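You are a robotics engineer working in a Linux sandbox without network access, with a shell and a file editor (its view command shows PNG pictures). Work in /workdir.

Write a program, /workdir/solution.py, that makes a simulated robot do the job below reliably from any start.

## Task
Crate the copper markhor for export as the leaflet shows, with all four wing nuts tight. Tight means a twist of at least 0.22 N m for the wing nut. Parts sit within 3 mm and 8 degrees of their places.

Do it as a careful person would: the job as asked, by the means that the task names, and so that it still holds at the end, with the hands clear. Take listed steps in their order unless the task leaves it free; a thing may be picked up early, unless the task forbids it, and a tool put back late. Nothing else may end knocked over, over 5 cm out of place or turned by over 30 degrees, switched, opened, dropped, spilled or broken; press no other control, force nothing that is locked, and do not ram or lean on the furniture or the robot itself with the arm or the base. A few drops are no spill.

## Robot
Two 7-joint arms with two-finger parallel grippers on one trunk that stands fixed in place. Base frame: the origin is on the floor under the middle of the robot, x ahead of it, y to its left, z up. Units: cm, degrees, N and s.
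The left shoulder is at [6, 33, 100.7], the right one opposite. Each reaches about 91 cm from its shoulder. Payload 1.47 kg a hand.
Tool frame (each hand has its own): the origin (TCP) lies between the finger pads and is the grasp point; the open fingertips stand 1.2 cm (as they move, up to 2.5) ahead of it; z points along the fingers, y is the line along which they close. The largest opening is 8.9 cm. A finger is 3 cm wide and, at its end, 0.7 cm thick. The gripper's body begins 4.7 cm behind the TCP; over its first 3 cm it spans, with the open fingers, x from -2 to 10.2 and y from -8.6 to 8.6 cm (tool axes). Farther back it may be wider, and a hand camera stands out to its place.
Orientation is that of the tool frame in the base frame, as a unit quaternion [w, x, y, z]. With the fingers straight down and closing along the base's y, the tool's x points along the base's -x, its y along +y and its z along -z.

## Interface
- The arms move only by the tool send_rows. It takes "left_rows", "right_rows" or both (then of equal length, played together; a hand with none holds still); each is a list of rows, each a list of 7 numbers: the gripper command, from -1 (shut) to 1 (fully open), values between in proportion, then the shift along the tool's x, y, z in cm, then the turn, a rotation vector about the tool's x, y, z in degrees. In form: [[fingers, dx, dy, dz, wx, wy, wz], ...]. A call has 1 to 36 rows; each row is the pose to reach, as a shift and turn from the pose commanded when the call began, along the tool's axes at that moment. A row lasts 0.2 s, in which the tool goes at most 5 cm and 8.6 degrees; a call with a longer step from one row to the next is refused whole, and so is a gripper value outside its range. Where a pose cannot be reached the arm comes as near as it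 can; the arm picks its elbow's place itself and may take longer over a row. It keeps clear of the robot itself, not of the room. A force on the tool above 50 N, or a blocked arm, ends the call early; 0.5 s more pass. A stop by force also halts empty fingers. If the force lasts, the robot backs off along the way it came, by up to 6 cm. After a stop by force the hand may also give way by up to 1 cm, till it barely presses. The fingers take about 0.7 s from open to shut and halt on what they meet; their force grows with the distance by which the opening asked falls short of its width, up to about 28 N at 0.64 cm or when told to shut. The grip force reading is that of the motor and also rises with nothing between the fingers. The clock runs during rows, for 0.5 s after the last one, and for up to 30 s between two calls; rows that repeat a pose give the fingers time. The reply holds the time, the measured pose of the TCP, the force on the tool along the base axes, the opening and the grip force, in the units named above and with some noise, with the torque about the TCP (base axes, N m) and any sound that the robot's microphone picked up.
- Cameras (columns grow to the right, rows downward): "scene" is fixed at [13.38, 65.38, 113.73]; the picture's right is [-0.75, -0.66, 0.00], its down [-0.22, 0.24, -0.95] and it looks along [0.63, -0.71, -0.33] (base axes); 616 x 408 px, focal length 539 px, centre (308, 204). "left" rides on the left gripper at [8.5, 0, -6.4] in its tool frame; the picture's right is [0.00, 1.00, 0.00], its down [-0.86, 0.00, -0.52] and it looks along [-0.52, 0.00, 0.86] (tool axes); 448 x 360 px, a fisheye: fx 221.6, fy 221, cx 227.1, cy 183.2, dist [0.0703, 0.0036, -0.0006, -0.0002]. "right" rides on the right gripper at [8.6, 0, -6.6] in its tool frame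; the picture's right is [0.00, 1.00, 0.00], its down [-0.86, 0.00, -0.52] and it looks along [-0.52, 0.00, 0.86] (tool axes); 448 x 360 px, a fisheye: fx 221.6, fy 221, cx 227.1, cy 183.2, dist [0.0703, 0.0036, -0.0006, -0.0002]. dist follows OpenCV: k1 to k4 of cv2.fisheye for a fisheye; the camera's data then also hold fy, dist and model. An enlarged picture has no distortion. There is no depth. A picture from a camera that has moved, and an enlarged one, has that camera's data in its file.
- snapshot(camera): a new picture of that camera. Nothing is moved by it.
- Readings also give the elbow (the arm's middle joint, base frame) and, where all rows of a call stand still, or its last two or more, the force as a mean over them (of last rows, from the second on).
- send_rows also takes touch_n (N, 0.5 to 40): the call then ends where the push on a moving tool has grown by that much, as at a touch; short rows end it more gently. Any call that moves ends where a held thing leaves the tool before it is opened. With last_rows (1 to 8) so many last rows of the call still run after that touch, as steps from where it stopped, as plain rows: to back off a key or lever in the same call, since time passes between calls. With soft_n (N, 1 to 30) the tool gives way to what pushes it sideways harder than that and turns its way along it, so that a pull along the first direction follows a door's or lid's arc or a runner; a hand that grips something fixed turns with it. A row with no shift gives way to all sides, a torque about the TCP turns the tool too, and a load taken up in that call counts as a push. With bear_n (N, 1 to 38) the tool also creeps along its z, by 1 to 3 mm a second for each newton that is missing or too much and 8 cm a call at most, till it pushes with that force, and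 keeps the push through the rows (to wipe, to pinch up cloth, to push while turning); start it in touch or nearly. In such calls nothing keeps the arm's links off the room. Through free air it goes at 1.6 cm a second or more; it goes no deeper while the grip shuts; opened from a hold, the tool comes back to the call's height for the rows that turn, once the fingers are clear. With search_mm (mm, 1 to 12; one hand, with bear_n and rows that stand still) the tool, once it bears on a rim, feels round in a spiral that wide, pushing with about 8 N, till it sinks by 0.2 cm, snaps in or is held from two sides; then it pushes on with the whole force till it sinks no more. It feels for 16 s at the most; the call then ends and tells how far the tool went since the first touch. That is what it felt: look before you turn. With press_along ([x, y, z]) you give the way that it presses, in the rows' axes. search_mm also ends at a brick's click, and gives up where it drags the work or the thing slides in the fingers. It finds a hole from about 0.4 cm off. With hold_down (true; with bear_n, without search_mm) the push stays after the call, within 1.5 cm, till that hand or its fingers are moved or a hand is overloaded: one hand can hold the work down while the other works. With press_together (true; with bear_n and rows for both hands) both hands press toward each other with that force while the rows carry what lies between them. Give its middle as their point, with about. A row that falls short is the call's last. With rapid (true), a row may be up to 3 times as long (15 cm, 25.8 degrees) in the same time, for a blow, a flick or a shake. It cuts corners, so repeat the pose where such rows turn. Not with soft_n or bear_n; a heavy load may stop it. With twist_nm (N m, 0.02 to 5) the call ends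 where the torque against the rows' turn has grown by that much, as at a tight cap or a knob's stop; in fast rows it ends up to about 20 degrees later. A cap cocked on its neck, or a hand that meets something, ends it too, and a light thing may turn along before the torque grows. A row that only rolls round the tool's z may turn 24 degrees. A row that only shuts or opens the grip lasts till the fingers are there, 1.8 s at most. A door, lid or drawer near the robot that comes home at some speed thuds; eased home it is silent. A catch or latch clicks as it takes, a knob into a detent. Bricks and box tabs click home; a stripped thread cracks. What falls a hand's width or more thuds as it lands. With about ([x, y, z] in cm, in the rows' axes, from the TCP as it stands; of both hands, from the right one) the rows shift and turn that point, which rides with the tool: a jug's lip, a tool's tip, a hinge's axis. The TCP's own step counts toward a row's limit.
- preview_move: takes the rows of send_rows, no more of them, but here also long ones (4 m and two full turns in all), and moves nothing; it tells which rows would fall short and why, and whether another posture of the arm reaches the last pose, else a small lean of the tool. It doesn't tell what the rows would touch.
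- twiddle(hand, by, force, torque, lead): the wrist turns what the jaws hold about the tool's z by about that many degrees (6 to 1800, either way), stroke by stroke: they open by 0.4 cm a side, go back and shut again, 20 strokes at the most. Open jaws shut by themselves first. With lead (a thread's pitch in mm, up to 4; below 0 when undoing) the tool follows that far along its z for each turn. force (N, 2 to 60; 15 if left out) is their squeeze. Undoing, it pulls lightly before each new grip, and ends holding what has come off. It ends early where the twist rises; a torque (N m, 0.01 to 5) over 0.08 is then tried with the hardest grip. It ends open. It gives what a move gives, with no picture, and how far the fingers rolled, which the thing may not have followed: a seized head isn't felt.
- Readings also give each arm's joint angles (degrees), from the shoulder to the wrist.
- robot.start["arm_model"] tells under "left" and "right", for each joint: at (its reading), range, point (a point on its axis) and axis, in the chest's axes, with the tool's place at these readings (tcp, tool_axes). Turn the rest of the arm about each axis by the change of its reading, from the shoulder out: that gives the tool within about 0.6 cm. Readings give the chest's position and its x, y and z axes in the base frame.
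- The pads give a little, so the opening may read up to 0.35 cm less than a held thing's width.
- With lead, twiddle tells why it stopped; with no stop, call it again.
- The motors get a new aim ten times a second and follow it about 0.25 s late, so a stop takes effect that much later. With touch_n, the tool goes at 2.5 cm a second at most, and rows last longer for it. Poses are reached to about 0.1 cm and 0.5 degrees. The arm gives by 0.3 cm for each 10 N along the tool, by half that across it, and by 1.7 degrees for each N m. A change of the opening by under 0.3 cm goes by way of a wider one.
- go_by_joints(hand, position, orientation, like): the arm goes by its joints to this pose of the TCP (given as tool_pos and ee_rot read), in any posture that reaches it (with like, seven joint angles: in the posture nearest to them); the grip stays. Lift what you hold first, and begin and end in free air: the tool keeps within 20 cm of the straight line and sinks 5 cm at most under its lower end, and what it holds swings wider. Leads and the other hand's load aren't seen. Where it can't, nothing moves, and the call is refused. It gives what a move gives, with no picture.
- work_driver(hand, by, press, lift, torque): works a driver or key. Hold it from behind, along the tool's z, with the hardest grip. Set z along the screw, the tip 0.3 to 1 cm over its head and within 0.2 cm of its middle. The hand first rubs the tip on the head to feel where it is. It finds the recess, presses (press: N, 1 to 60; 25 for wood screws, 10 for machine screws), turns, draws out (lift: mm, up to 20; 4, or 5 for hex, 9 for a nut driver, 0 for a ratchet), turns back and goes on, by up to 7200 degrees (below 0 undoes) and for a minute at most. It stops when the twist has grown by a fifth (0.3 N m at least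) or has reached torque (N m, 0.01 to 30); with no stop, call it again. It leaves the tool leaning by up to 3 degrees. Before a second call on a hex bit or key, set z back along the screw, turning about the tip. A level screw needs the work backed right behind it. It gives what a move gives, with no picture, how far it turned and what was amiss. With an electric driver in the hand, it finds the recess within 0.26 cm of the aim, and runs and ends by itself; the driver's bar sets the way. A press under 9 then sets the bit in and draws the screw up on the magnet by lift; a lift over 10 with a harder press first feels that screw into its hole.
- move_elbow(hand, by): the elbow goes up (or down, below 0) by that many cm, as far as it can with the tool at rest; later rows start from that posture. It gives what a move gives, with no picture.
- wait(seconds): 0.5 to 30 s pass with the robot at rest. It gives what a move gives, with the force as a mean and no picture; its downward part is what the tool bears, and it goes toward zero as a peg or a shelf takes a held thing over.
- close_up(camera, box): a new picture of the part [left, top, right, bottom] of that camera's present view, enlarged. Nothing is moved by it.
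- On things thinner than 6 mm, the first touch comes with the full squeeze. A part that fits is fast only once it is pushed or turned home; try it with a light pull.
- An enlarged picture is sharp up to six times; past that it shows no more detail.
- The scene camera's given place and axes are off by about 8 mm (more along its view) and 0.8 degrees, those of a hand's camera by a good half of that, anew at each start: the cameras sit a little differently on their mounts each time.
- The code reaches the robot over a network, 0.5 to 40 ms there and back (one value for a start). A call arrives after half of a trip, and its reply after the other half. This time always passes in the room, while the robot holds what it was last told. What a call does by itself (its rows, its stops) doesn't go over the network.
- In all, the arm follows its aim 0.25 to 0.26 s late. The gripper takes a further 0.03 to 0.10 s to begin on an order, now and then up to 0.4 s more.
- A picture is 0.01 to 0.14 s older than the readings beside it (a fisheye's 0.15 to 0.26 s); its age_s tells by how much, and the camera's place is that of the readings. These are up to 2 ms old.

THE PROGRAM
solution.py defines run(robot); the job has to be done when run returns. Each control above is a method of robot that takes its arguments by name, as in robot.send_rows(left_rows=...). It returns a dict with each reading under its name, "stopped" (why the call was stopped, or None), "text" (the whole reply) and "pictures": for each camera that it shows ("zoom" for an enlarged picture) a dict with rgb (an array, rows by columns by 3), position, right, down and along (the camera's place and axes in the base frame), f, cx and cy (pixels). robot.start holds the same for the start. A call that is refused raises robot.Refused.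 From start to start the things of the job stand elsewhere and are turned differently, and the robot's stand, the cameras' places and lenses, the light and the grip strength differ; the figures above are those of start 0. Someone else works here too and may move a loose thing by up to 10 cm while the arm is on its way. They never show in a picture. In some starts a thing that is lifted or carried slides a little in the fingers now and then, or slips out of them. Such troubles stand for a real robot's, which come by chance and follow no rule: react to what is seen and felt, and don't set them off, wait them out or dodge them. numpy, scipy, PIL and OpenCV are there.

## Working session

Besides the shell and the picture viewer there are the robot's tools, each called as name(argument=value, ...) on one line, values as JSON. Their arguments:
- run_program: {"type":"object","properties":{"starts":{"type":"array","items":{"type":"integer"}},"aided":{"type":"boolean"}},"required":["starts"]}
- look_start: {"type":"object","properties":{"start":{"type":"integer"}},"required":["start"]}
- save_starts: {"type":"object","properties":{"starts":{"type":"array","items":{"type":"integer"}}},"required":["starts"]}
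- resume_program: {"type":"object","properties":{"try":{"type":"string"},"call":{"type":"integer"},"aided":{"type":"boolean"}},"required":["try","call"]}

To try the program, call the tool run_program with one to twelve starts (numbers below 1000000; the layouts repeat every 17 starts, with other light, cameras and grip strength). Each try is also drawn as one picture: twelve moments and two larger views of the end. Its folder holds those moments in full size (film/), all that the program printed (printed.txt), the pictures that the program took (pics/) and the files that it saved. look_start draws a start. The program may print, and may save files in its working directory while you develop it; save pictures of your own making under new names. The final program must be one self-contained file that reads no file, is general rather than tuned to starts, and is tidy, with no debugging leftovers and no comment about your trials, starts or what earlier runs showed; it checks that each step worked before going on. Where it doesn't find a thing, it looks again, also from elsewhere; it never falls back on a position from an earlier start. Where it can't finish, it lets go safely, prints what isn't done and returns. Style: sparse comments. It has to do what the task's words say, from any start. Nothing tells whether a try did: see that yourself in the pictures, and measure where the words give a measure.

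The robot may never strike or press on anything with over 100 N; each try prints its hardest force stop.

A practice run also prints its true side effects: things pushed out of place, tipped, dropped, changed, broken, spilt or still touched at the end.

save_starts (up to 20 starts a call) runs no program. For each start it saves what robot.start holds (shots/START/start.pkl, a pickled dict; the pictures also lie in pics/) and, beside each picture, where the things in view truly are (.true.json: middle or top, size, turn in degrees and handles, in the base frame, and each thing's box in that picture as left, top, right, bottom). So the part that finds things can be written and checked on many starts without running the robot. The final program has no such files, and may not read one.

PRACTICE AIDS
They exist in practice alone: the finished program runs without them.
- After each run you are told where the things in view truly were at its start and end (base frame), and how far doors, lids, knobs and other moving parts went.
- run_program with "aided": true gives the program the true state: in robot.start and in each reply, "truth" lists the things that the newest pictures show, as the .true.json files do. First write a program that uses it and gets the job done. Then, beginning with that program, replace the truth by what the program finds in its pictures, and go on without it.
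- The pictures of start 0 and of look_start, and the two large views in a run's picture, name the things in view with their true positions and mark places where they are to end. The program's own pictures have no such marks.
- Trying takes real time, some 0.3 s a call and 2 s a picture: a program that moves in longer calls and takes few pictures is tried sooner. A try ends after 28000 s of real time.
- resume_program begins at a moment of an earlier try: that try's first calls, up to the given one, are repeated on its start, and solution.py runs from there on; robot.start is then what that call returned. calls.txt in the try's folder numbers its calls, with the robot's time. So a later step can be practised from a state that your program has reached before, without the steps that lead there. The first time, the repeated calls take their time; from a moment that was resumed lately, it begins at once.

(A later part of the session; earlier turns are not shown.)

```bash
cd /workdir; cat src/d_find.py src/e_arm.py
```

```text
def wood(rgb):
    return np.clip((rgb[..., 1] - rgb[..., 2]) / (rgb[..., 1] + rgb[..., 2] + 20) / 0.1, 0, 1)


def grey(rgb):
    return np.clip(2 - np.ptp(rgb, axis=-1) / (rgb.sum(-1) + 60) / 0.06, 0, 1)


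class Chart:
    """Several views laid flat on level planes, where edges at that height coincide."""

    def __init__(self, views, middle, half, cell=0.15):
        self.views, self.cell, self.layers = views, cell, {}
        axes = [np.arange(m - h, m + h, cell) for m, h in zip(middle, half)]
        self.grid = np.stack(np.meshgrid(*axes, indexing="ij"), -1)

    def layer(self, z):
        """Edge strength in twelve directions, and each view's colours and coverage."""
        if z not in self.layers:
            size = self.grid.shape[1::-1]
            coarse = np.insert(cv2.resize(self.grid, None, fx=0.25, fy=0.25), 2, z, axis=2)
            edges, colours, seen = 0, [], []
            for view in self.views:
                shown = view.shows(coarse.reshape(-1, 3)).reshape(coarse.shape[:2])
                seen.append(cv2.resize(shown.astype(np.float32), size))
                colours.append(view.sample(cv2.resize(view.pixels(coarse), size)))
                gx, gy = (cv2.Sobel(np.log(colours[-1] + 25), -1, k, 1 - k) / 8 / self.cell for k in (0, 1))
                xx, xy, yy = (gx * gx).sum(2), (gx * gy).sum(2), (gy * gy).sum(2)
                a = np.radians(np.arange(0, 180, 15, dtype=np.float32))[:, None, None]
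                power = np.sin(a) ** 2 * xx - np.sin(2 * a) * xy + np.cos(a) ** 2 * yy
                edges = edges + seen[-1] * np.maximum(2 * power - xx - yy, 0) / (xx + yy + 0.6)
            self.layers[z] = edges / np.maximum(sum(seen), 1.3), colours, seen
        return self.layers[z]

    def colour(self, z, test):
        _, colours, seen = self.layer(z)
        return sum(test(c) * s for c, s in zip(colours, seen)) / np.maximum(sum(seen), 1)

    def gather(self, image, points):
        half = int(abs(points).max() / self.cell) + 1
        kernel = np.zeros((2 * half + 1,) * 2, np.float32)
        np.add.at(kernel, tuple(np.round(points / self.cell).astype(int).T + half), 1)
        return cv2.filter2D(image, -1, kernel, borderType=cv2.BORDER_CONSTANT)

    def scores(self, kind, rest, yaws):
        """For each yaw, a map of how well the kind's upper edges and colour fit there."""
        shape = SHAPES[kind]
        eye = apply(inverse(rest), rest[:3, 3] + [0, 0, 99])
        if shape.tint:
            body, rim = shape.balls[abs(shape.balls[:, 2]) < 1.2, :3], 1.25 * shape.outline(eye)[0]
            red = self.colour(rest[2, 3], shape.tint)
            for yaw in yaws:
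                yield sum(weight * self.gather(red, apply(flat(yaw=yaw) @ rest, points)[:, :2]) / len(points)
                          for weight, points in ((1, body), (-0.3, rim)))
            return
        edges = shape.edges[~hidden(shape.edges[:, :3] + shape.edges[:, 6:], eye, shape.boxes)]
        points, ways, out = apply(rest, edges[:, :3]), edges[:, 3:6] @ rest[:3, :3].T, edges[:, 6:] @ rest[:3, :3].T
        top = (out[:, 2] > -0.001) & (abs(ways[:, 2]) < 0.5) & (points[:, 2] < rest[2, 3] + 9)
        points, ways, out = points[top], ways[top], out[top]
        levels = np.round(points[:, 2] * 4) / 4
        main = levels == max(set(levels), key=list(levels).count)
        colour = self.colour(levels[main][0], grey if kind in ("foam", "wing nut") else wood)
        for yaw in yaws:
            turned, inner = (apply(flat(yaw=yaw), p)[:, :2] for p in (points, (points - 12 * out)[main]))
            bins = np.round((np.degrees(np.arctan2(ways[:, 1], ways[:, 0])) + yaw) / 15).astype(int) % 12
            score = sum(self.gather(self.layer(z)[0][b], turned[(levels == z) & (bins == b)])
                        for z, b in set(zip(levels, bins)))
            yield score / len(points) * self.gather(colour, inner) / len(inner)

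    def candidates(self, kind, rest, count):
        """The likeliest poses of the kind: the rest pose, turned about the upright and shifted."""
        shape = SHAPES[kind]
        extent = abs(apply(rest, shape.corners)[:, :2]).max(0)
        period = shape.period if tilt_of(rest) < 1 else 360
        yaws = np.linspace(0, period, int(period / min(170 * self.cell / norm(extent), 15)), endpoint=False)
        best, turn = np.zeros(self.grid.shape[:2], np.float32), np.zeros(self.grid.shape[:2])
        for yaw, score in zip(yaws, self.scores(kind, rest, yaws)):
            turn[score > best] = yaw
            best = np.maximum(best, score)
        found = []
        for _ in range(count):
            cell = np.unravel_index(best.argmax(), best.shape)
            T = flat(*self.grid[cell], 0, turn[cell])
            found.append((float(best[cell]), T @ rest))
            near = abs((self.grid - self.grid[cell]) @ T[:2, :2]) < np.maximum(extent, 0.9)
            best[near.all(2)] = 0
        return found


# ---------------------------------------------------------------- the robot

OPEN = 8.88
ARM_SPAN, WRIST_BACK, WRIST_ASIDE = 64.88, 24.7, 7.6


def fingertip(width):
    """How far the fingertips stand ahead of the TCP."""
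    return 2.5 - 5.5 * (1 - np.sqrt(1 - ((width / 2 - 0.82) / 5.5) ** 2))


def gripper_boxes(width, margin=0.0):
    """The gripper in its tool frame, grown by the margin everywhere but between the pads."""
    w, tip = width / 2 + 1.3 * margin, fingertip(width)
    rows = [[-2.5, 2.5, -5.2, 5.2, -14, -4.7], [-3.7, 3.7, -4.8, 4.8, -24, -9], [-5.8, -3, -1.5, 1.5, -12, -7.5]]
    for i in SIGNS:
        rows += [[-1.5, 1.5, i * w, i * (w + 0.7), tip - 5, tip],
                 [-1.1, 1.1, i * w, i * (w + 1.35), tip - 5, tip - 1.3],
                 [-1.6, 1.6, i * w, i * (w + 1.6), tip - 7, tip - 3.9],
                 [-0.9, 0.9, i * w, i * (w + 3.2), tip - 7, tip - 4.7],
                 [-0.9, 0.9, i * w, i * (5.2 + 0.8 * w), tip - 9.5, tip - 5.7]]
    return as_boxes(rows) + [-margin, margin]


def hand_boxes(width):
    """The gripper with its camera."""
    return np.r_[gripper_boxes(width), as_boxes([[7.3, 10.6, -1.7, 1.7, -10.5, -6], [3, 8, -0.8, 0.8, -13, -8.3]])]


class Camera:
    def __init__(self, arm):
        self.arm, self.rig, self.name = arm, arm.rig, arm.side
        self.error, self.gain = np.eye(4), np.ones(3, np.float32)
        self.wide = View(self.rig.robot.start["pictures"][self.name], self, [])
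        self.mount = inverse(arm.pose) @ self.wide.given

    def take(self, points=None):
        """A picture, enlarged around the points."""
        box = None
        if points is not None:
            size = np.array(self.wide.image.shape[1::-1])
            uv = np.clip(self.wide.pixels(points, self.arm.pose @ self.mount @ self.error), 0, size)
            side = np.clip(np.ptp(uv, axis=0).max() + 16, 70, None)
            if side < 270:
                corner = np.clip((uv.min(0) + uv.max(0) - side) / 2, 0, size - side)
                box = [int(v) for v in (*corner, *(corner + side))]
        reply = self.rig.robot.close_up(camera=self.name, box=box) if box else self.rig.robot.snapshot(camera=self.name)
        screens = [(gripper_boxes(arm.width, 0.2), arm.pose) for arm in self.rig.arms.values()]
        view = View(reply["pictures"]["zoom" if box else self.name], self, screens)
        view.given = moved(view.given, self.arm.offset)
        return view


class Arm:
    def __init__(self, rig, side):
        self.rig, self.side, self.grip, self.offset = rig, side, 1.0, np.zeros(3)
        self.sign = 1 if side == "left" else -1
        self.model = rig.reading["arm_model"][side]
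        self.chest = pose(rig.reading["chest position"])
        self.chest[:3, :3] = np.array(rig.reading["chest axes"]).T
        self.shoulder = apply(self.chest, self.model["point"][1])
        self.camera = Camera(self)

    def read(self, name):
        return np.array(self.rig.reading[f"{self.side}_{name}"], float)

    @property
    def pose(self):
        T = pose(self.read("tool_pos") + self.offset)
        T[:3, :3] = Rotation.from_quat(np.roll(self.read("ee_rot"), -1)).as_matrix()
        return T

    @property
    def width(self):
        return float(self.read("gripper_width"))

    def bearing(self, point):
        return np.degrees(np.arctan2(point[1] - self.shoulder[1], point[0] - self.shoulder[0]))

    def roll(self, T):
        return wrap(yaw_of(T) - self.bearing(T[:3, 3]))

    def spare(self, T):
        """How much reach is left at this pose of the tool."""
        way = T[:3, 3] - WRIST_BACK * T[:3, 2] - self.shoulder
        ahead = way @ T[:3, 2]
        return ARM_SPAN - np.hypot(ahead, norm(way - ahead * T[:3, 2]) - WRIST_ASIDE)

    def can_take(self, T, rise):
        """Whether the hand can work at this pose and rise from it."""
        return tilt_of(T) > 117 and abs(self.roll(T)) < 150 and min(self.spare(T), self.spare(lifted(T, rise))) > 0.8

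    def posture(self, goal):
        """Joint angles for the pose, with the elbow up and the arm untwisted."""
        M = self.model
        goal = inverse(self.chest) @ goal
        facing = np.degrees(np.arctan2(goal[1, 3] - M["point"][1][1], goal[0, 3] - M["point"][1][0]))
        q = np.array([-self.sign * facing, 30, 0, 90, 0, 55, self.sign * wrap(yaw_of(goal) - facing)])
        for it in range(60):
            T, axes, points = np.eye(4), [], []
            for axis, point, angle in zip(unit(np.array(M["axis"])), np.array(M["point"]), q - M["at"]):
                axes.append(T[:3, :3] @ axis)
                points.append(apply(T, point))
                T = T @ pose(point, axis * angle) @ pose(-point)
            T = T @ pose(M["tcp"])
            T[:3, :3] = T[:3, :3] @ np.array(M["tool_axes"]).T
            miss = np.r_[goal[:3, 3] - T[:3, 3], 20 * np.radians(turn_of(goal @ inverse(T)))]
            J = np.r_[np.cross(axes, T[:3, 3] - np.array(points)).T, 20 * np.array(axes).T]
            K = J.T @ np.linalg.inv(J @ J.T + 0.5 * np.eye(6))
            untwist = -np.radians(q) * [0, 0, 0.3, 0, 0.1, 0, 0] * (it < 45)
            step = K @ miss + untwist - K @ J @ untwist
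            q = q + np.degrees(step * min(1, 0.3 / max(abs(step).max(), 1e-9)))
        return q

    def reachable(self, T, spare=0.8):
        while self.spare(T) < spare:
            T = moved(T, unit(self.shoulder - T[:3, 3]) * [0.3, 0.3, 0])
        return T

    def between(self, A, B, shifted, turned):
        """A pose on the way from A to B, rolled the way round that the wrist allows."""
        yaw = self.roll(B) - self.roll(A) + self.bearing(B[:3, 3]) - self.bearing(A[:3, 3])
        rest = turn_of(inverse(flat(yaw=yaw) @ A) @ B)
        T = flat(yaw=yaw * turned) @ A @ pose(turn=rest * turned)
        T[:3, 3] = A[:3, 3] + (B - A)[:3, 3] * shifted
        return T

    def send(self, rows, **options):
        stopped = self.rig.call("send_rows", **{f"{self.side}_rows": rows}, **options)
        if stopped and "left the tool" in stopped:
            raise Trouble(f"something slipped out of the {self.side} hand")
        return stopped

    def follow(self, way, speed=4.0, still=0, **options):
        """Moves through poses that lie close together, with a soft start and end; tells if it was stopped."""
        way = [self.pose, *way]
        steps = [inverse(A) @ B for A, B in zip(way, way[1:])]
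        effort = np.cumsum([0] + [max(norm(S[:3, 3]), norm(turn_of(S)) / 2) / speed + 1e-6 for S in steps])
        calls = int(effort[-1] / min(22, 80 / speed)) + 1
        count = int(1.5 * effort[-1] / calls) + 1
        t = np.arange(1, count + 1) / count
        for call in range(calls):
            back, rows = inverse(self.pose), []
            for at in np.interp((call + t * t * (3 - 2 * t)) / calls * effort[-1], effort, range(len(way))):
                k = min(int(at), len(steps) - 1)
                S = back @ way[k] @ pose(steps[k][:3, 3] * (at - k), turn_of(steps[k]) * (at - k))
                rows.append([self.grip, *S[:3, 3].tolist(), *turn_of(S).tolist()])
            if self.send(rows + rows[-1:] * still, **options):
                return True
        return False

    def go(self, goal, speed=4.0, **options):
        now = self.pose
        return self.follow([self.between(now, goal, s, s) for s in np.linspace(0.05, 1, 20)], speed, **options)

    def arrived(self, goal):
        if apart(self.pose, goal) > 1 or norm(turn_of(inverse(goal) @ self.pose)) > 4:
            raise Trouble(f"the {self.side} arm did not get where it was sent")

    def travel(self, goal, speed=4.0):
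        self.go(goal, speed)
        self.arrived(goal)

    def push(self, goal, force):
        """Moves gently till something resists twice over; gives the distance that is left."""
        way = unit((self.pose - goal)[:3, 3])
        for _ in range(6):
            before = self.pose
            if not self.go(goal, 2, touch_n=force) or apart(self.pose, before) < 0.6 or apart(self.pose, goal) < 0.6:
                break
        return (self.pose - goal)[:3, 3] @ way

    def feel_in(self, force, search):
        """Feels round for the way down; tells whether the tool sank."""
        before = self.pose
        self.send([[self.grip] + [0] * 6] * 3, bear_n=force, search_mm=search, press_along=(-before[2, :3]).tolist())
        note("felt", (self.pose - before)[:3, 3], self.read("contact_force"))  #D
        return self.pose[2, 3] < before[2, 3] - 0.2

    def spin(self, angle, step, **options):
        """Rolls the tool about its own axis; tells if it was stopped."""
        count = int(np.ceil(abs(angle) / step))
        return self.send([[self.grip, 0, 0, 0, 0, 0, angle * (k + 1) / count] for k in range(count)], **options)

    def twist(self):
        """The torque that resists a clockwise turn, as the mean of a few readings."""
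        readings = [self.read("wrist_torque")[2]]
        for _ in range(2):
            self.rig.rest()
            readings.append(self.read("wrist_torque")[2])
        return np.mean(readings)

    def swing(self, goal):
        """A move by the joints, through free air."""
        quat = np.roll(Rotation.from_matrix(goal[:3, :3]).as_quat(), 1)
        try:
            self.rig.call("go_by_joints", hand=self.side, position=goal[:3, 3].tolist(),
                          orientation=quat.tolist(), like=self.posture(goal).tolist())
        except self.rig.robot.Refused:
            self.go(goal)
        self.arrived(goal)

    def settle(self, goal, point=(0, 0, 0), within=0.04):
        """Small corrections till the point, which rides with the tool, is where the goal has it."""
        for _ in range(5):
            if norm((apply(self.pose, point) - apply(goal, point))[:2]) < within and apart(self.pose, goal) < 0.3:
                break
            self.go(goal, 1.5, still=1)

    def jaws(self, width):
        """Sets the opening; 0 grips."""
        grip = float(np.clip(2 * width / OPEN - 1, -1, 1))
        if grip != self.grip:
            self.grip = grip
            self.send([[grip, 0, 0, 0, 0, 0, 0]])

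    def viewpoint(self, point, distance, azimuth, tilt=31, lean=0):
        """The tool pose from which the hand's camera looks at the point."""
        T = pointing(azimuth, tilt, lean)
        return moved(T, np.array(point) - apply(T @ self.camera.mount, (0, 0, distance)))


class Rig:
    def __init__(self, robot):
        self.robot, self.reading = robot, robot.start
        self.arms = {side: Arm(self, side) for side in ("left", "right")}

    def call(self, name, **arguments):
        self.reading = getattr(self.robot, name)(**arguments)
        return self.reading["stopped"]

    def rest(self):
        self.call("wait", seconds=0.5)
```

```bash
cd /workdir; cat src/f_bench.py src/g_hands.py
```

```text
# ---------------------------------------------------------------- finding things

MARKHOR_REST = pose((0, 0, 2.0)) @ inverse(pose(turn=(5.66, 3.03, 0)))
COUNTS = {"lid": 1, "foam": 1, "markhor": 1, "post": 4, "long slat": 4, "short slat": 4, "wing nut": 4}
LEAST_SCORE = {"pallet": 0.25, "lid": 0.3, "foam": 0.3, "markhor": 0.5, "post": 0.3, "long slat": 0.48,
               "short slat": 0.5, "wing nut": 0.12}


def level_slack(T):
    """The freedom of a thing that rests on something, in its own axes."""
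    R = abs(T[:3, :3].T)
    return np.r_[R @ (0.6, 0.6, 0.05), R @ (0, 0, 5)]


class Bench:
    """What stands where, and the looking that finds it out."""

    def __init__(self, robot):
        self.rig = Rig(robot)
        self.left, self.right = self.rig.arms["left"], self.rig.arms["right"]
        self.table = self.crate = self.bias = self.held = self.hold = None
        self.loose, self.built = [], []

    def other(self, arm):
        return self.right if arm is self.left else self.left

    def things(self, but=None):
        fitted = [Thing(kind, self.crate @ place) for kind, place in self.built]
        return [t for t in (Thing("pallet", self.crate), *fitted, *self.loose) if t is not but]

    def screens(self, near, but=None):
        return [(t.shape.boxes, t.pose) for t in self.things(but) if apart(t.pose, near) < 22]

    def aloft(self, arm, T):
        """The pose, raised so that the hand is clear of everything on the table."""
        lowest = apply(T, corners_of(hand_boxes(OPEN)))[:, 2].min()
        return arm.reachable(lifted(T, max(self.table + 17 - lowest, 0)))

    def rise(self, arm):
        high = self.aloft(arm, arm.pose)
        if high[2, 3] > arm.pose[2, 3] + 1:
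            arm.travel(high)

    def park(self, arm):
        """Out of the way, with the hand's camera on the middle of the table."""
        rest = moved(pointing(125 * arm.sign, -35), arm.shoulder + [32, 0, 0])
        if apart(arm.pose, rest) > 2:
            if self.table:
                self.rise(arm)
            arm.swing(rest)
            arm.jaws(OPEN)

    def fly(self, arm, goal, opening=OPEN):
        """Takes the empty hand to the pose, by way of free air."""
        self.rise(arm)
        high = self.aloft(arm, goal)
        arm.swing(high)
        arm.jaws(opening)
        if apart(high, goal) > 0.1:
            arm.travel(goal)

    def look(self, arm, point, distance, azimuth=0, tilt=31, lean=0):
        self.park(self.other(arm))
        self.fly(arm, arm.reachable(arm.viewpoint(point, distance, azimuth, tilt, lean)))
        self.rig.rest()

    def find_pallet(self):
        """Finds the pallet and the table's height."""
        self.park(self.left)
        arm, views = self.right, []
        for x, y in (66, -12), (54, 2), (74, -28), (70, 10):
            arm.swing(moved(pointing(0, 31), (x, y, arm.shoulder[2])))
            self.rig.rest()
            views.append(arm.camera.take())
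            if len(views) < 2:
                continue
            chart = Chart(views, (72, -4), (26, 30), 0.3)
            found = [chart.candidates("pallet", flat(z=z), 1)[0] for z in arm.shoulder[2] - np.arange(21, 33, 1.5)]
            score, T = max(found, key=lambda one: one[0])
            note("pallet", score, T)  #D
            if score > LEAST_SCORE["pallet"]:
                self.table, self.crate = T[2, 3], flat(*T[:3, 3], wrap(yaw_of(T), 180))
                return
        raise Trouble("the pallet was not found")

    def calibrate(self, arm):
        """Learns from the pallet how the hand's camera sits, and its colours; gives the pallet's pose."""
        pallet, views = SHAPES["pallet"], []
        for azimuth, tilt, lean in (0, 31, 0), (0, 52, 0), (-50, 35, 0), (50, 20, -22), (-20, 45, 15), (25, 40, 0):
            self.look(arm, apply(self.crate, (0, 0, 3)), 28, arm.sign * azimuth, tilt, arm.sign * lean)
            views.append(arm.camera.take(apply(self.crate, 0.8 * pallet.corners)))
            if len(views) < 4:
                continue
            arm.camera.error, T = np.eye(4), self.crate
            for reach in 1.3, 0.4:
                T, share = fit(pallet, T, views, (1, 1, 1, 0, 0, 2), reach, mount=(0.6, 0.6, 1, 0.6, 0.6, 0.6))
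            note("calibrate", arm.side, T, share, arm.camera.error)  #D
            if share > 0.75:
                deck = apply(T, np.dstack([*np.mgrid[-4:5, -6:7], np.full((9, 13), FLOOR)]))
                colour = np.median(views[0].sample(views[0].pixels(deck)).reshape(-1, 3), 0)
                arm.camera.gain = arm.camera.gain * np.float32([185, 158, 98]) / colour
                return T
        raise Trouble(f"the {arm.side} camera could not be set up on the pallet")

    def overlaps(self, thing, others):
        if thing.kind == "markhor":
            return False
        shape = thing.shape
        inner = apply(thing.pose, shape.bounds.mean(0) + 0.6 * (shape.edges[:, :3] - shape.bounds.mean(0)))
        for other in others:
            if other.kind == "markhor":
                inside = norm((apply(other.pose, other.shape.balls[:, :3]) - thing.middle)[:, :2]).min() < 1
            else:
                footprint = as_boxes([*other.shape.bounds[:, 0], *other.shape.bounds[:, 1], -20, 20])
                inside = np.mean(depth_in(apply(inverse(other.pose), inner), footprint) > -0.5) > 0.3
            if inside:
                return True
        return False

    def missing(self, kind):
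        return COUNTS[kind] - sum(t.kind == kind for t in self.things())

    def collect(self, views, kinds, middle, half):
        """Adds the missing things of these kinds that the views show."""
        charts = {}
        for kind in kinds:
            if not self.missing(kind):
                continue
            cell = {"wing nut": 0.1, "lid": 0.3, "markhor": 0.25}.get(kind, 0.15)
            chart = charts.setdefault(cell, Chart(views, middle, half, cell))
            rest = MARKHOR_REST if kind == "markhor" else np.eye(4)
            for score, T in chart.candidates(kind, lifted(rest, self.table), 18):
                thing = Thing(kind, T)
                if score < LEAST_SCORE[kind] or not self.missing(kind):
                    break
                if self.overlaps(thing, self.things()):
                    continue
                thing.pose, share = fit(thing.shape, T, views, level_slack(T), 0.4)
                note("found", kind, score, share, thing.pose)  #D
                if share > 0.36:
                    self.loose.append(thing)

    def survey(self, arm, kinds, x, y, half):
        spots = (-0.45, 0.2), (0.35, 0.2), (0, -0.45), (0, 0.7), (-0.7, -0.5), (0.6, -0.5)
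        views = []
        for dx, dy in spots:
            self.look(arm, (x + dx * half[0], y + arm.sign * dy * half[1], self.table), 36)
            views.append(arm.camera.take())
            if len(views) % 3 == 0:
                self.collect(views, kinds, (x, y), half)
                if not any(self.missing(kind) for kind in kinds):
                    return

    def check(self, arm, thing):
        """Measures a loose thing from where the hand is; tells whether it is still there."""
        self.rig.rest()
        view = arm.camera.take(apply(thing.pose, thing.shape.corners))
        T, share = fit(thing.shape, thing.pose, [view], level_slack(thing.pose), 0.6, self.screens(thing.pose, thing))
        note("check", thing.kind, share, inverse(thing.pose) @ T)  #D
        show(view, thing.kind, T)  #D
        if share > 0.6:
            thing.pose = T
        return share > 0.6

    def crate_shape(self):
        shape = SHAPES["pallet"]
        for kind, place in self.built:
            if kind not in ("markhor", "wing nut"):
                shape = shape.joined(SHAPES[kind], place, seen=kind in ("post", "lid"))
        return shape

    def fit_crate(self, arm, slack, before=None):
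        shape = self.crate_shape()
        view = arm.camera.take(apply(self.crate, shape.corners))
        screens = [(before.shape.boxes, before.pose)] if before else []
        T, share = refit(shape, self.crate, [view], slack, 0.55, screens)
        note("crate", arm.side, share, T)  #D
        show(view, shape, T, screens)  #D
        if share < 0.45:
            raise Trouble("the crate is not where it was")
        return T

    def measure_crate(self, arm, before=None):
        self.crate = self.fit_crate(arm, (0.5, 0.5, 0.1, 0, 0, 2), before)

    def look_at_crate(self, arm):
        self.look(arm, apply(self.crate, (0, 0, 4)), 28)
        self.measure_crate(arm)

    def watch(self, arm, thing=None):
        """Measures the crate from both hands, and so how their cameras differ; a held lid hides it from its own."""
        seen = self.fit_crate(self.other(arm), (0.5,) * 6, thing)
        if thing and thing.kind == "lid":
            T = self.bias @ seen
            self.crate = flat(*T[:3, 3], yaw_of(T))
        else:
            self.measure_crate(arm, thing)
            self.bias = self.crate @ inverse(seen)

    def both_views(self, arm, thing):
        """Pictures of a thing at the crate from the hand at work and from the parked one."""
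        self.rig.rest()
        self.watch(arm, thing)
        views = [hand.camera.take(apply(thing.pose, thing.shape.corners)) for hand in (arm, self.other(arm))]
        views[1].given = self.bias @ views[1].given
        return views

    def find_again(self, thing):
        self.held = None
        self.loose.remove(thing)
        x, y = thing.pose[:2, 3]
        self.survey(self.left if y > 0 else self.right, (thing.kind,), x, y, (20, 20))


# ---------------------------------------------------------------- handling things

class Grip:
    """The tool's pose in a thing's axes. With a skew, the thing tips into the jaws as they shut."""

    def __init__(self, arm, point, width, tilt=0, cost=0, spread=1.2, azimuth=0, lean=0, skew=np.eye(4)):
        self.arm, self.width, self.opening, self.cost = arm, width, min(width + spread, OPEN), cost
        self.hold = moved(pointing(azimuth, tilt, lean), point) @ pose((0, 0, -fingertip(width)))
        self.skew = skew


class Handler(Bench):
    def obstacles(self, but):
        return np.concatenate([np.c_[apply(t.pose, t.shape.hull[:, :3]), t.shape.hull[:, 3]] for t in self.things(but)])

    def room(self, tool, width, balls):
        """The gap between the hand and the obstacles, at this pose and on its way there."""
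        boxes = hand_boxes(width)
        gap = apply(tool, corners_of(boxes))[:, 2].min() - self.table + 0.3
        for T in *(lifted(tool, rise) for rise in (0, 1.5, 3, 5)), tool @ pose((0, 0, -4)):
            points = apply(inverse(T), balls[:, :3])
            near = ((points > (-7, -9, -25)) & (points < (12, 9, 4.5))).all(1)
            if near.any() and gap > -0.3:
                gap = min(gap, -(depth_in(points[near], boxes) + balls[near, 3]).max())
        return gap

    def choose(self, thing, grips, goals, rise=2):
        """The best of the grips, and of the goals for the thing; turns its axes to suit the grip."""
        best, balls = (-np.inf, None), self.obstacles(thing)
        for grip in sorted(grips, key=lambda grip: grip.cost):
            if 0.7 - grip.cost <= best[0]:
                break
            arm = grip.arm
            for turn in thing.shape.turns:
                start = thing.pose @ turn @ grip.skew @ grip.hold
                if not arm.can_take(start, 3):
                    continue
                room = self.room(start, grip.opening, balls)
                for goal in goals:
                    end = goal @ grip.hold
                    if room - grip.cost > best[0] and room > -0.1 and arm.can_take(end, rise):
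                        least = min(room, self.room(end, grip.width + 0.8, balls) + 0.2, 0.7)
                        merit = least - grip.cost - (abs(arm.roll(start)) + abs(arm.roll(end))) / 3000
                        if least > -0.1 and merit > best[0]:
                            best = merit, (turn, grip, goal)
        if best[1] is None:
            raise Trouble(f"there is no way to grip the {thing.kind}")
        turn, grip, goal = best[1]
        note("choose", thing.kind, grip.arm.side, grip.skew @ grip.hold, goal, best[0] + grip.cost)  #D
        thing.pose = thing.pose @ turn
        return grip, goal

    def pick(self, thing, grip):
        """Grips the thing and lifts it."""
        arm, hold = grip.arm, grip.skew @ grip.hold
        self.park(self.other(arm))
        self.fly(arm, arm.reachable(thing.pose @ hold @ pose((0, 0, -6))), grip.opening)
        if not self.check(arm, thing):
            raise Trouble(f"the {thing.kind} is not where it was")
        goal = thing.pose @ hold
        before = goal @ pose((0, 0, -3))
        arm.travel(before)
        arm.settle(before, within=0.1)
        if arm.push(goal, 5) > 0.3:
            raise Trouble(f"the fingers met something at the {thing.kind}")
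        arm.jaws(0)
        note("gripped", thing.kind, arm.width, inverse(goal) @ arm.pose, arm.read("contact_force"))  #D
        if not abs(arm.width - grip.width) < 0.15 + 0.1 * grip.width:
            raise Trouble(f"the {thing.kind} was not gripped")
        self.held, self.hold = thing, inverse(thing.pose @ grip.skew) @ arm.pose
        arm.travel(arm.reachable(lifted(arm.pose, 2.2)), 1.5)

    def carry(self, arm, goal):
        """Takes the held thing to the goal, no higher than it has to go."""
        thing, end = self.held, goal @ self.hold
        if norm((arm.pose - end)[:2, 3]) < 1 and norm(turn_of(inverse(end) @ arm.pose)) < 10:
            return arm.travel(end)
        load = np.r_[apply(inverse(self.hold), thing.shape.hull[:, :3]), corners_of(hand_boxes(arm.width))]
        balls, way, needs = self.obstacles(thing), [], []
        tree = cKDTree(balls[:, :2])
        for s in np.linspace(0, 1, 41):
            T = arm.between(arm.pose, end, s, max(s - 0.25, 0) / 0.75)
            T[2, 3] = self.table + 2.2 - (apply(T, load)[:, 2].min() - T[2, 3])
            for _ in range(2):
                T = arm.reachable(T)
                points = apply(T, load)
                pairs = tree.sparse_distance_matrix(cKDTree(points[:, :2]), 2.5, output_type="ndarray")
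                T = lifted(T, np.max(balls[pairs["i"], 2:].sum(1) + 1.3 - points[pairs["j"], 2], initial=0))
            way.append(T)
            needs.append(T[2, 3])
        needs = maximum_filter1d([max(needs[0], arm.pose[2, 3]), *needs[1:-1], max(needs[-1], end[2, 3])], 3)
        heights = np.minimum(np.maximum.accumulate(needs), np.maximum.accumulate(needs[::-1])[::-1])
        way = [arm.reachable(lifted(T, z - T[2, 3])) for T, z in zip(way, heights)]
        note("carry", heights[::8] - self.table - self.hold[2, 3])  #D
        if way[0][2, 3] > arm.pose[2, 3] + 0.3:
            arm.travel(way[0])
        arm.follow(way)
        arm.arrived(way[-1])
        if apart(arm.pose, end) > 0.3:
            arm.travel(end)

    def measure_held(self, arm, slack):
        """Measures the crate, and how the tool now sits on the thing that it holds."""
        thing = self.held
        thing.pose = guess = arm.pose @ inverse(self.hold)
        views = self.both_views(arm, thing)
        T, share = refit(thing.shape, guess, views, slack, 0.55, self.screens(guess, thing))
        note("held", thing.kind, share, inverse(guess) @ T, arm.width)  #D
        [show(view, thing.kind, T) for view in views]  #D
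        if share < 0.4:
            raise Trouble(f"the {thing.kind} is not seen in the hand")
        thing.pose, self.hold = T, inverse(T) @ arm.pose

    def release(self, arm, opening):
        self.held.pose, self.held = arm.pose @ inverse(self.hold), None
        arm.jaws(opening)
        arm.travel(lifted(arm.pose, 3), 1.5)

    def seat(self, arm, place, entry, slack, force=5):
        """Lowers the held thing to its place; from the entry height on it has to fit closely."""
        kind = self.held.kind
        for _ in range(4):
            self.carry(arm, lifted(self.crate @ place, entry + 0.8))
            self.measure_held(arm, slack)
            goal = self.crate @ place @ self.hold
            top = lifted(goal, entry)
            arm.settle(lifted(top, 0.4), inverse(self.hold)[:3, 3])
            note("aim", ((arm.pose - top) @ inverse(self.hold))[:3, 3], turn_of(arm.pose @ inverse(top)))  #D
            for _ in range(3):
                left = arm.push(lifted(goal, -0.5), force) - 0.5
                note("down", arm.pose[:3, 3] - goal[:3, 3], arm.read("contact_force"))  #D
                if left < 0.2 or left < 0.6 and arm.push(lifted(goal, -0.5), 2 * force) < 0.85:
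                    return
                if left < 0.6 or entry < 1.2 or not arm.feel_in(3, 3):
                    break
            arm.travel(lifted(arm.pose, top[2, 3] + 0.8 - arm.pose[2, 3]), 2)
        raise Trouble(f"the {kind} does not go into its place")

    def confirm(self, arm, thing, place):
        """Looks whether the thing sits in its place, and counts it as built."""
        views = self.both_views(arm, thing)
        goal = self.crate @ place
        T, share = fit(thing.shape, goal, views, (0.3, 0.3, 0.5, 3, 3, 3), 0.5, self.screens(goal, thing))
        note("confirm", thing.kind, share, inverse(goal) @ T)  #D
        [show(view, thing.kind, T, self.screens(goal, thing)) for view in views]  #D
        self.loose.remove(thing)
        self.built.append((thing.kind, place))
```

```bash
cd /workdir; cat src/h_job.py src/z_dev.py; cat dv.py tx.py mont.py
```

```text
# ---------------------------------------------------------------- the job

FOAM_PLACE = flat(0, 0, FLOOR)
MARKHOR_PLACE = flat(0, -0.58, 5.6)


class Job(Handler):
    def look_round(self):
        self.find_pallet()
        self.crate = self.home = self.calibrate(self.right)
        self.table = self.crate[2, 3]
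        x, y = self.crate[:2, 3]
        self.survey(self.right, ("foam", "markhor"), x - 15, y, (14, 24))
        self.survey(self.right, ("lid", "wing nut"), x - 3, y - 28, (24, 22))
        self.left.offset = (self.crate - self.calibrate(self.left))[:3, 3]
        self.survey(self.left, ("post", "long slat", "short slat"), x - 3, y + 27, (26, 22))

    def nearest(self, kind):
        self.wanted = min((t for t in self.loose if t.kind == kind), key=lambda t: apart(t.pose, self.crate))
        return self.wanted

    def lay_foam(self):
        foam = self.nearest("foam")
        grips = [Grip(self.right, (x, 0, 0.4 + 1.5 * sine(tilt)), 5.6, tilt, abs(x - 0.4) / 20 + tilt / 200, 1.0)
                 for x in np.arange(-3.5, 4, 0.5) for tilt in (10, 16, 22, 28)]
        grip, _ = self.choose(foam, grips, [self.crate @ FOAM_PLACE])
        self.pick(foam, grip)
        self.seat(grip.arm, FOAM_PLACE, 1.0, (0.5, 0.1, 0.5, 0.5, 5, 0.5), 4)
        self.release(grip.arm, 6.6)
        self.confirm(grip.arm, foam, FOAM_PLACE)

    def lay_markhor(self):
        goat = self.nearest("markhor")
        grips = [Grip(self.right, (-1.95, 4.37, -0.96 + 1.5 * sine(tilt)), 6.5, tilt, abs(tilt - 16) / 100, 1.3)
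                 for tilt in (10, 16, 22)]
        grip, _ = self.choose(goat, grips, [self.crate @ MARKHOR_PLACE])
        self.pick(goat, grip)
        self.seat(grip.arm, MARKHOR_PLACE, 1.0, (0.5, 0.5, 0.5, 8, 8, 8), 2.5)
        self.release(grip.arm, 7.5)
        self.confirm(grip.arm, goat, MARKHOR_PLACE)

    def move_both(self, shift, count, **options):
        t = np.arange(1, count + 1) / count
        rows = {f"{arm.side}_rows": [[arm.grip, *map(float, np.array(shift) @ arm.pose[:3, :3] * s), 0, 0, 0]
                                     for s in t * t * (3 - 2 * t)] for arm in (self.left, self.right)}
        return self.rig.call("send_rows", **rows, **options)

    def draw_near(self):
        """Lifts the pallet out of its cleats by two rods and sets it down within easy reach."""
        grips = Grip(self.left, (-ROD_X, ROD_Y, 6.5), 0.6, azimuth=-10), Grip(self.right, (ROD_X, -ROD_Y, 7), 0.6, 22, azimuth=14)
        goals = {}
        for grip in grips:
            self.look_at_crate(grip.arm)
            goals[grip.arm] = self.crate @ grip.hold
        for arm in self.right, self.left:
            self.fly(arm, goals[arm], 3)
            arm.settle(goals[arm], within=0.08)
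        self.left.grip = self.right.grip = -1
        self.move_both((0, 0, 0), 1)
        note("rods", self.left.width, self.right.width, self.left.read("contact_force"), self.right.read("contact_force"))
        self.move_both((0, 0, 1.3), 5)
        self.move_both((-18.2, 0, 0), 18)
        note("near", self.left.width, self.right.width, self.left.read("contact_force"), self.right.read("contact_force"))
        self.move_both((0, 0, -1.3), 8)
        self.left.grip = self.right.grip = -0.3
        self.move_both((0, 0, 0), 1)
        self.move_both((0, 0, 7), 5)
        self.crate = moved(self.crate, (-18.2, 0, 0))
        self.look_at_crate(self.left)

    def set_post(self, corner):
        grips = [Grip(self.left, (0, 0, 5.2), 2.58, tilt, tilt / 200) for tilt in (0, 8, 15, 22, 30)]
        goals = [self.crate @ flat(*corner, FLOOR, turn) for turn in (0, 90, 180, 270)]
        post = self.nearest("post")
        grip, goal = self.choose(post, grips, goals, rise=10)
        arm, place = grip.arm, inverse(self.crate) @ goal
        self.pick(post, grip)
        self.seat(arm, place, ROD_TOP - FLOOR, (0.3, 0.1, 0.3, 1, 3, 1))
        self.release(arm, 3.6)
        self.confirm(arm, post, place)

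    def set_slat(self, kind, place):
        slat = self.nearest(kind)
        half = slat.shape.bounds[1, 0]
        grips = [Grip(self.left, (x, 0, 1.7), 0.59, 0, (half - x) / 30 + abs(lean) / 50, 1.4 + abs(lean) / 40,
                      skew=pose((0, 0, 2.4), (lean, 0, 0)) @ pose((0, 0, -2.4)))
                 for x in np.arange(half - 3.2, 0, -0.5) for lean in range(-48, 49, 4)]
        goals = [self.crate @ place @ flat(yaw=turn) for turn in (0, 180)]
        grip, goal = self.choose(slat, grips, goals, rise=8)
        arm, place = grip.arm, inverse(self.crate) @ goal
        self.pick(slat, grip)
        self.seat(arm, place, LID_SEAT - place[2, 3], (0.5, 0.2, 0.5, 3, 5, 1.5))
        self.release(arm, 1.4)
        self.confirm(arm, slat, place)

    def pull_lid(self, lid):
        """Draws the lid a little nearer, with the fingertips on its top."""
        arm = self.right
        way = unit((arm.shoulder - lid.middle) * [1, 1, 0])
        spot = apply(lid.pose, (0, 5.2 * np.sign(way @ lid.pose[:3, 1]), LID_THICK + 0.6))
        tool = moved(pointing(arm.bearing(spot), 24), spot) @ pose((0, 0, -fingertip(0)))
        self.park(self.left)
        self.fly(arm, lifted(tool, 1.5), 0)
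        arm.push(lifted(tool, -0.6), 4)
        arm.go(moved(arm.pose, 6 * way), 1, bear_n=6, press_along=(-arm.pose[2, :3]).tolist())
        note("pulled", arm.pose[:3, 3] - tool[:3, 3], arm.read("contact_force"))  #D
        lid.pose = moved(lid.pose, 6 * way)
        self.find_again(lid)

    def set_lid(self):
        lid = self.nearest("lid")
        grips = [Grip(self.right, (3, 0, 1.1 + 1.5 * sine(abs(tilt)) + 2.0 * sine(abs(lean))), 2.72, tilt,
                      abs(tilt) / 150 + abs(lean) / 40, 1.6, lean=lean)
                 for tilt in range(-30, 31, 10) for lean in range(-8, 9, 4)]
        goals = [self.crate @ flat(0, 0, LID_SEAT, turn) for turn in (90, -90)]
        for _ in range(3):
            try:
                grip, goal = self.choose(lid, grips, goals, rise=4)
                break
            except Trouble:
                self.pull_lid(lid)
                lid = self.nearest("lid")
        arm, place = grip.arm, inverse(self.crate) @ goal
        self.look_at_crate(arm)
        self.watch(arm)
        self.pick(lid, grip)
        self.seat(arm, place, ROD_TOP - LID_SEAT, (0.3, 0.1, 0.3, 2, 4, 1))
        self.release(arm, 4.3)
        self.confirm(arm, lid, place)

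    def regrip_nut(self, arm, back, height):
        """Opens, rolls back, and grips again with the tool upright and its fingertips at the height."""
        arm.jaws(4.4)
        if back:
            arm.spin(-back, 20)
        goal = moved(pointing(yaw_of(arm.pose)), (*arm.pose[:2, 3], self.crate[2, 3] + height + fingertip(1.4)))
        if apart(arm.pose, goal) > 0.1 or tilt_of(arm.pose) < 179:
            arm.go(goal, 1.5, still=1)
        arm.jaws(0)

    def set_nut(self, corner):
        arm, nut = self.right, self.nearest("wing nut")
        top = flat(*corner, ROD_TOP)
        facing = arm.bearing(apply(self.crate, top[:3, 3])) - yaw_of(self.crate)
        grips = [Grip(arm, (0, 0, 0.35), 1.41)]
        grip, goal = self.choose(nut, grips, [self.crate @ top @ flat(yaw=facing + 110)])
        self.pick(nut, grip)
        place = inverse(self.crate) @ goal
        self.carry(arm, lifted(goal, 0.6))
        self.measure_held(arm, (0.3, 0.1, 0.2, 0.5, 1.5, 8))
        goal = self.crate @ place @ self.hold
        arm.settle(lifted(goal, 0.3), inverse(self.hold)[:3, 3])

        def tell(what):
            note(what, arm.pose[:3, 3] - goal[:3, 3], arm.roll(arm.pose), arm.width, arm.read("contact_force"), arm.read("wrist_torque"))
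        for _ in range(2):
            left = arm.push(lifted(goal, -0.9), 4)
            tell("touch")
            if left < 0.35:
                break
        else:
            arm.feel_in(3, 2)
        self.regrip_nut(arm, 0, 11.3)
        self.held = None
        for stroke in range(30):
            options = dict(bear_n=1.5) if stroke < 2 else {}
            stopped = arm.spin(max(arm.roll(arm.pose) + 70, 5), 15, twist_nm=0.15, **options)
            tell("stroke")
            if stopped and self.tighten(arm):
                break
            if arm.roll(arm.pose) < -55:
                self.regrip_nut(arm, 180, 11.3 if stroke < 2 else 11.0)
        self.held = nut
        self.release(arm, 3)
        self.confirm(arm, nut, flat(*corner, LID_SEAT + LID_THICK, yaw_of(arm.pose) + 20 - yaw_of(self.crate)))

    def tighten(self, arm):
        hard = 0
        for _ in range(25):
            arm.spin(3, 1.5)
            twist = arm.read("wrist_torque")[2]
            if twist > 0.22:
                twist, hard = arm.twist(), hard + 1
            note("step", arm.roll(arm.pose), twist, arm.width)
            if twist > 0.32 or hard > 8 and twist > 0.26:
                return True
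        return False

    def retighten(self, place):
        arm = self.right
        goals = [self.crate @ place @ flat(yaw=turn) @ Grip(arm, (0, 0, 0.5), 1.41).hold for turn in (0, 180)]
        goal = min(goals, key=lambda T: abs(arm.roll(T) - 20))
        self.fly(arm, lifted(goal, 4), 4.4)
        arm.travel(goal)
        arm.settle(goal, within=0.08)
        arm.jaws(0)
        note("again", arm.width)
        self.tighten(arm)
        arm.jaws(3)
        arm.travel(lifted(arm.pose, 3))
        self.measure_crate(arm)

    def put_back(self):
        """Carries the crate by its handle back between the cleats."""
        arm = self.right
        self.look_at_crate(arm)
        grips = [Grip(arm, (0, 0, LID_SEAT + 1.1 + 1.5 * sine(tilt)), 2.72, tilt, azimuth=90, lean=lean)
                 for tilt in range(10, 36, 5) for lean in (0, 4, -4)]
        grip = next(grip for grip in grips if arm.can_take(self.home @ grip.hold, 5))
        note("back", grip.hold)
        goal = self.crate @ grip.hold
        self.fly(arm, goal @ pose((0, 0, -3)), 4.3)
        arm.settle(goal @ pose((0, 0, -3)), within=0.1)
        arm.push(goal, 5)
        arm.jaws(0)
        hold = inverse(self.crate) @ arm.pose
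        arm.travel(lifted(arm.pose, 1.8), 1)
        note("lifted", arm.width, arm.read("contact_force"), arm.read("wrist_torque"))
        arm.travel(lifted(self.home @ hold, 1.8), 2)
        self.rig.rest()
        self.crate = arm.pose @ inverse(hold)
        T = self.fit_crate(arm, (0.5, 0.5, 0.5, 1, 1, 2))
        note("hangs", inverse(self.crate) @ T, inverse(self.crate) @ self.fit_crate(self.left, (0.5, 0.5, 0.5, 1, 1, 2)))
        hold = inverse(T) @ arm.pose
        for x, y in (0, 0), (-1, 0), (1, 0), (0, -1), (0, 1), (-1, -1), (-1, 1), (1, -1), (1, 1):
            goal = self.home @ flat(0.25 * x, 0.25 * y) @ hold
            arm.settle(lifted(goal, 1.2), inverse(hold)[:3, 3], 0.08)
            left = arm.push(lifted(goal, -0.5), 12) - 0.5
            note("set", arm.pose[:3, 3] - goal[:3, 3], arm.read("contact_force"))
            if left < 0.3:
                break
        arm.jaws(4.3)
        arm.travel(arm.pose @ pose((0, 0, -4)), 1.5)
        self.crate = self.home
        self.look_at_crate(arm)
        note("home", inverse(self.home) @ self.crate)
        self.park(arm)

    def attempt(self, step, *arguments):
        for _ in range(3):
            try:
                step(*arguments)
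                save_state(self)  #D
                return
            except Trouble as trouble:
                note("TROUBLE", trouble)  #D
                if self.held and "slipped" not in str(trouble):
                    raise
                self.find_again(self.wanted)

    def work(self):
        self.look_round()
        self.attempt(self.lay_foam)
        self.attempt(self.lay_markhor)
        self.draw_near()
        for corner in CORNERS[::-1]:
            self.attempt(self.set_post, corner)
        for z in FLOOR, FLOOR + TIER:
            for side in SIGNS:
                self.attempt(self.set_slat, "long slat", flat(side * ROD_X, 0, z, 90))
            for side in SIGNS:
                self.attempt(self.set_slat, "short slat", flat(0, side * ROD_Y, z))
        self.attempt(self.set_lid)
        for corner in CORNERS:
            self.attempt(self.set_nut, corner)
        for kind, place in self.built[-4:]:
            self.retighten(place)
        self.put_back()


# DEV
import pickle, time as _time, os
_SHOTS=[]; _T0=_time.time(); _N=[0]
def _fmt(a):
    if isinstance(a,np.ndarray) and a.shape==(4,4): return '<%.2f %.2f %.2f|%.1f %.1f %.1f>'%(*a[:3,3],*turn_of(a))
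    if isinstance(a,np.ndarray): return '['+' '.join('%.2f'%v for v in a.ravel())+']'
    if isinstance(a,(float,np.floating)): return '%.2f'%a
    return str(a)[:150]
def note(*a):
    with open('notes.txt','a') as f: print(_N[0],*map(_fmt,a),file=f)
def show(view,kind,T,screens=()):
    im=np.clip(view.image*view.camera.gain,0,255).astype(np.uint8); S=SHAPES[kind] if isinstance(kind,str) else kind; kind=kind if isinstance(kind,str) else 'crate'
    X=apply(T,S.outline(apply(inverse(T),view.eye))[0]); X=X[view.shows(X,screens)]
    for u in view.pixels(X): cv2.circle(im,tuple(int(v) for v in np.round(u*16)),11,(255,0,255),-1,cv2.LINE_AA,4)
    os.makedirs('show',exist_ok=True); cv2.imwrite('show/%04d_%s_%s.jpg'%(_N[0],kind.replace(' ',''),view.camera.name[0]),im[...,::-1])
_take=Camera.take
def _take2(self,points=None):
    v=_take(self,points); os.makedirs('views',exist_ok=True)
    pickle.dump(dict(P=_LAST[0],name=self.name,error=self.error,gain=self.gain,screens=v.screens,given=v.given),open('views/%04d.pkl'%_N[0],'wb')); return v
Camera.take=_take2
_LAST=[None]
class _Proxy:
    def __init__(s,r,start): s.r=r; s.start=start; s.Refused=r.Refused
    def __getattr__(s,name):
        def f(**k):
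            r=getattr(s.r,name)(**k); _N[0]+=1
            if r.get('pictures'): _LAST[0]=list(r['pictures'].values())[0]
            if r.get('truth'): s.truth=r['truth']
            if 'out of reach' in r['text']: note('  ~ out of reach')
            if (r.get('stopped') and 'by as much as was asked' not in r['stopped']) or 'sound' in r['text'].lower() or 'heard' in r['text'].lower(): note('  ~',(r.get('stopped') or '').split(';')[0][11:],[l for l in r['text'].split('\n') if 'sound' in l.lower() or 'heard' in l.lower()])
            with open('texts.txt','a') as g: print(_N[0],name,{a:b for a,b in k.items() if 'rows' not in a},r['text'].replace('\n',' | '),file=g)
            return r
        return f
def save_state(job):
    st={k:v for k,v in job.__dict__.items() if k not in('rig','left','right','loose','wanted','held')}
    st['loose']=[(t.kind,t.pose) for t in job.loose]
    pickle.dump(dict(job=st,cams={k:(a.camera.error,a.camera.gain,a.offset) for k,a in job.rig.arms.items()},grips={k:a.grip for k,a in job.rig.arms.items()},reading={k:v for k,v in job.rig.reading.items() if k!='pictures'}),open('state_%d.pkl'%_N[0],'wb'))
    note('== state saved; real %.0f s, clock %.0f'%(_time.time()-_T0,job.rig.reading['clock']))
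def make_job(robot,resume=None):
    if not resume:
        pickle.dump(robot.start,open('start.pkl','wb')); return Job(_Proxy(robot,robot.start))
    d,n=resume; start=pickle.load(open(f'/workdir/runs/{d}/start.pkl','rb')); pickle.dump(start,open('start.pkl','wb'))
    S=pickle.load(open(f'/workdir/runs/{d}/state_{n}.pkl','rb')); job=Job(_Proxy(robot,start)); _N[0]=n
    job.__dict__.update(S['job']); job.loose=[Thing(*t) for t in job.loose]; job.rig.reading=S['reading']
    for k,(e,g,o) in S['cams'].items(): a=job.rig.arms[k]; a.camera.error,a.camera.gain,a.offset=e,g,o
    for k,g in S['grips'].items(): job.rig.arms[k].grip=g
    return job
def dev(f):
    import traceback
    try: f()
    except Exception as t:
        note('FAILED',type(t).__name__,t); print('FAILED',t); open('trace.txt','w').write(traceback.format_exc())
import pickle,glob,time,json,sys
for f in('a_geom','b_parts','c_vision','d_find','e_arm'):
    try: exec(open(f'/workdir/src/{f}.py').read())
    except FileNotFoundError: pass
np.set_printoptions(suppress=True,linewidth=170,precision=2)
def sheet(ims,cols,out='tmp/a.png',scale=1):
    h=max(i.shape[0] for i in ims);w=max(i.shape[1] for i in ims)
    M=np.zeros((h*((len(ims)+cols-1)//cols),w*cols,3),np.uint8)
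    for k,i in enumerate(ims): M[k//cols*h:k//cols*h+i.shape[0],k%cols*w:k%cols*w+i.shape[1]]=i
    if scale!=1: M=cv2.resize(M,None,fx=scale,fy=scale,interpolation=cv2.INTER_AREA)
    cv2.imwrite(out,M[...,::-1])
class Cam:
    def __init__(s,name): s.error=np.eye(4); s.name=name; s.gain=np.ones(3,np.float32)
def load(run):
    L=pickle.load(open(run+'/log.pkl','rb')); C={k:Cam(k) for k in('left','right','scene')}; V=[]
    for P in L:
        v=View(P,C[P['cam']],[(gripper_boxes(w,.2),T) for w,T in P['tools'].values()]); v.P=P; V.append(v)
    return V,C
def overlay(v,things,screens=(),scale=1):
    im=cv2.resize(v.P['rgb'],None,fx=scale,fy=scale,interpolation=cv2.INTER_CUBIC)
    for S,T in things:
        X=apply(T,S.outline(apply(inverse(T),v.eye))[0]); X=X[v.shows(X,screens)]
        for u in (v.pixels(X)+.5)*scale-.5: cv2.circle(im,tuple(np.round(u*16).astype(int)),12,(255,0,255),-1,cv2.LINE_AA,4)
    return im
def lv(f):
    d=pickle.load(open(f,'rb')); c=Cam(d['name']); c.error,c.gain=d['error'],d['gain']; v=View(d['P'],c,d['screens']); v.P=d['P']; v.given=d.get('given',v.given); return v
import sys,glob,re
d=sorted(glob.glob('runs/'+sys.argv[1]+'*'))[-1]; a,b=int(sys.argv[2]),int(sys.argv[3]); side=sys.argv[4] if len(sys.argv)>4 else 'left'
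keys=sys.argv[5].split(',') if len(sys.argv)>5 else ['tool_pos','joint angles']
for l in open(d+'/texts.txt'):
    n=int(l.split()[0])
    if a<=n<=b:
        P=l.strip().split(' | '); rest=[p for p in P[1:] if not re.match('(left|right)_|chest|(left|right) joints allow',p)]
        print(n,P[0].split()[1],P[0].split()[-1],*[p.split(': ')[1].replace(', ',',') for p in P for k in keys if p.startswith(side+'_'+k)],' '.join(rest)[:260])
import sys
from PIL import Image
def mont(files,out,cols=2,scale=1.0):
    ims=[Image.open(f).convert('RGB') for f in files]
    ims=[i.resize((int(i.width*scale),int(i.height*scale)),Image.LANCZOS) for i in ims]
    w=max(i.width for i in ims);h=max(i.height for i in ims)
    rows=(len(ims)+cols-1)//cols
    M=Image.new('RGB',(w*cols,h*rows))
    for k,i in enumerate(ims): M.paste(i,((k%cols)*w,(k//cols)*h))
    M.save(out)
if __name__=='__main__':
    mont(sys.argv[4:],sys.argv[1],int(sys.argv[2]),float(sys.argv[3]))
```

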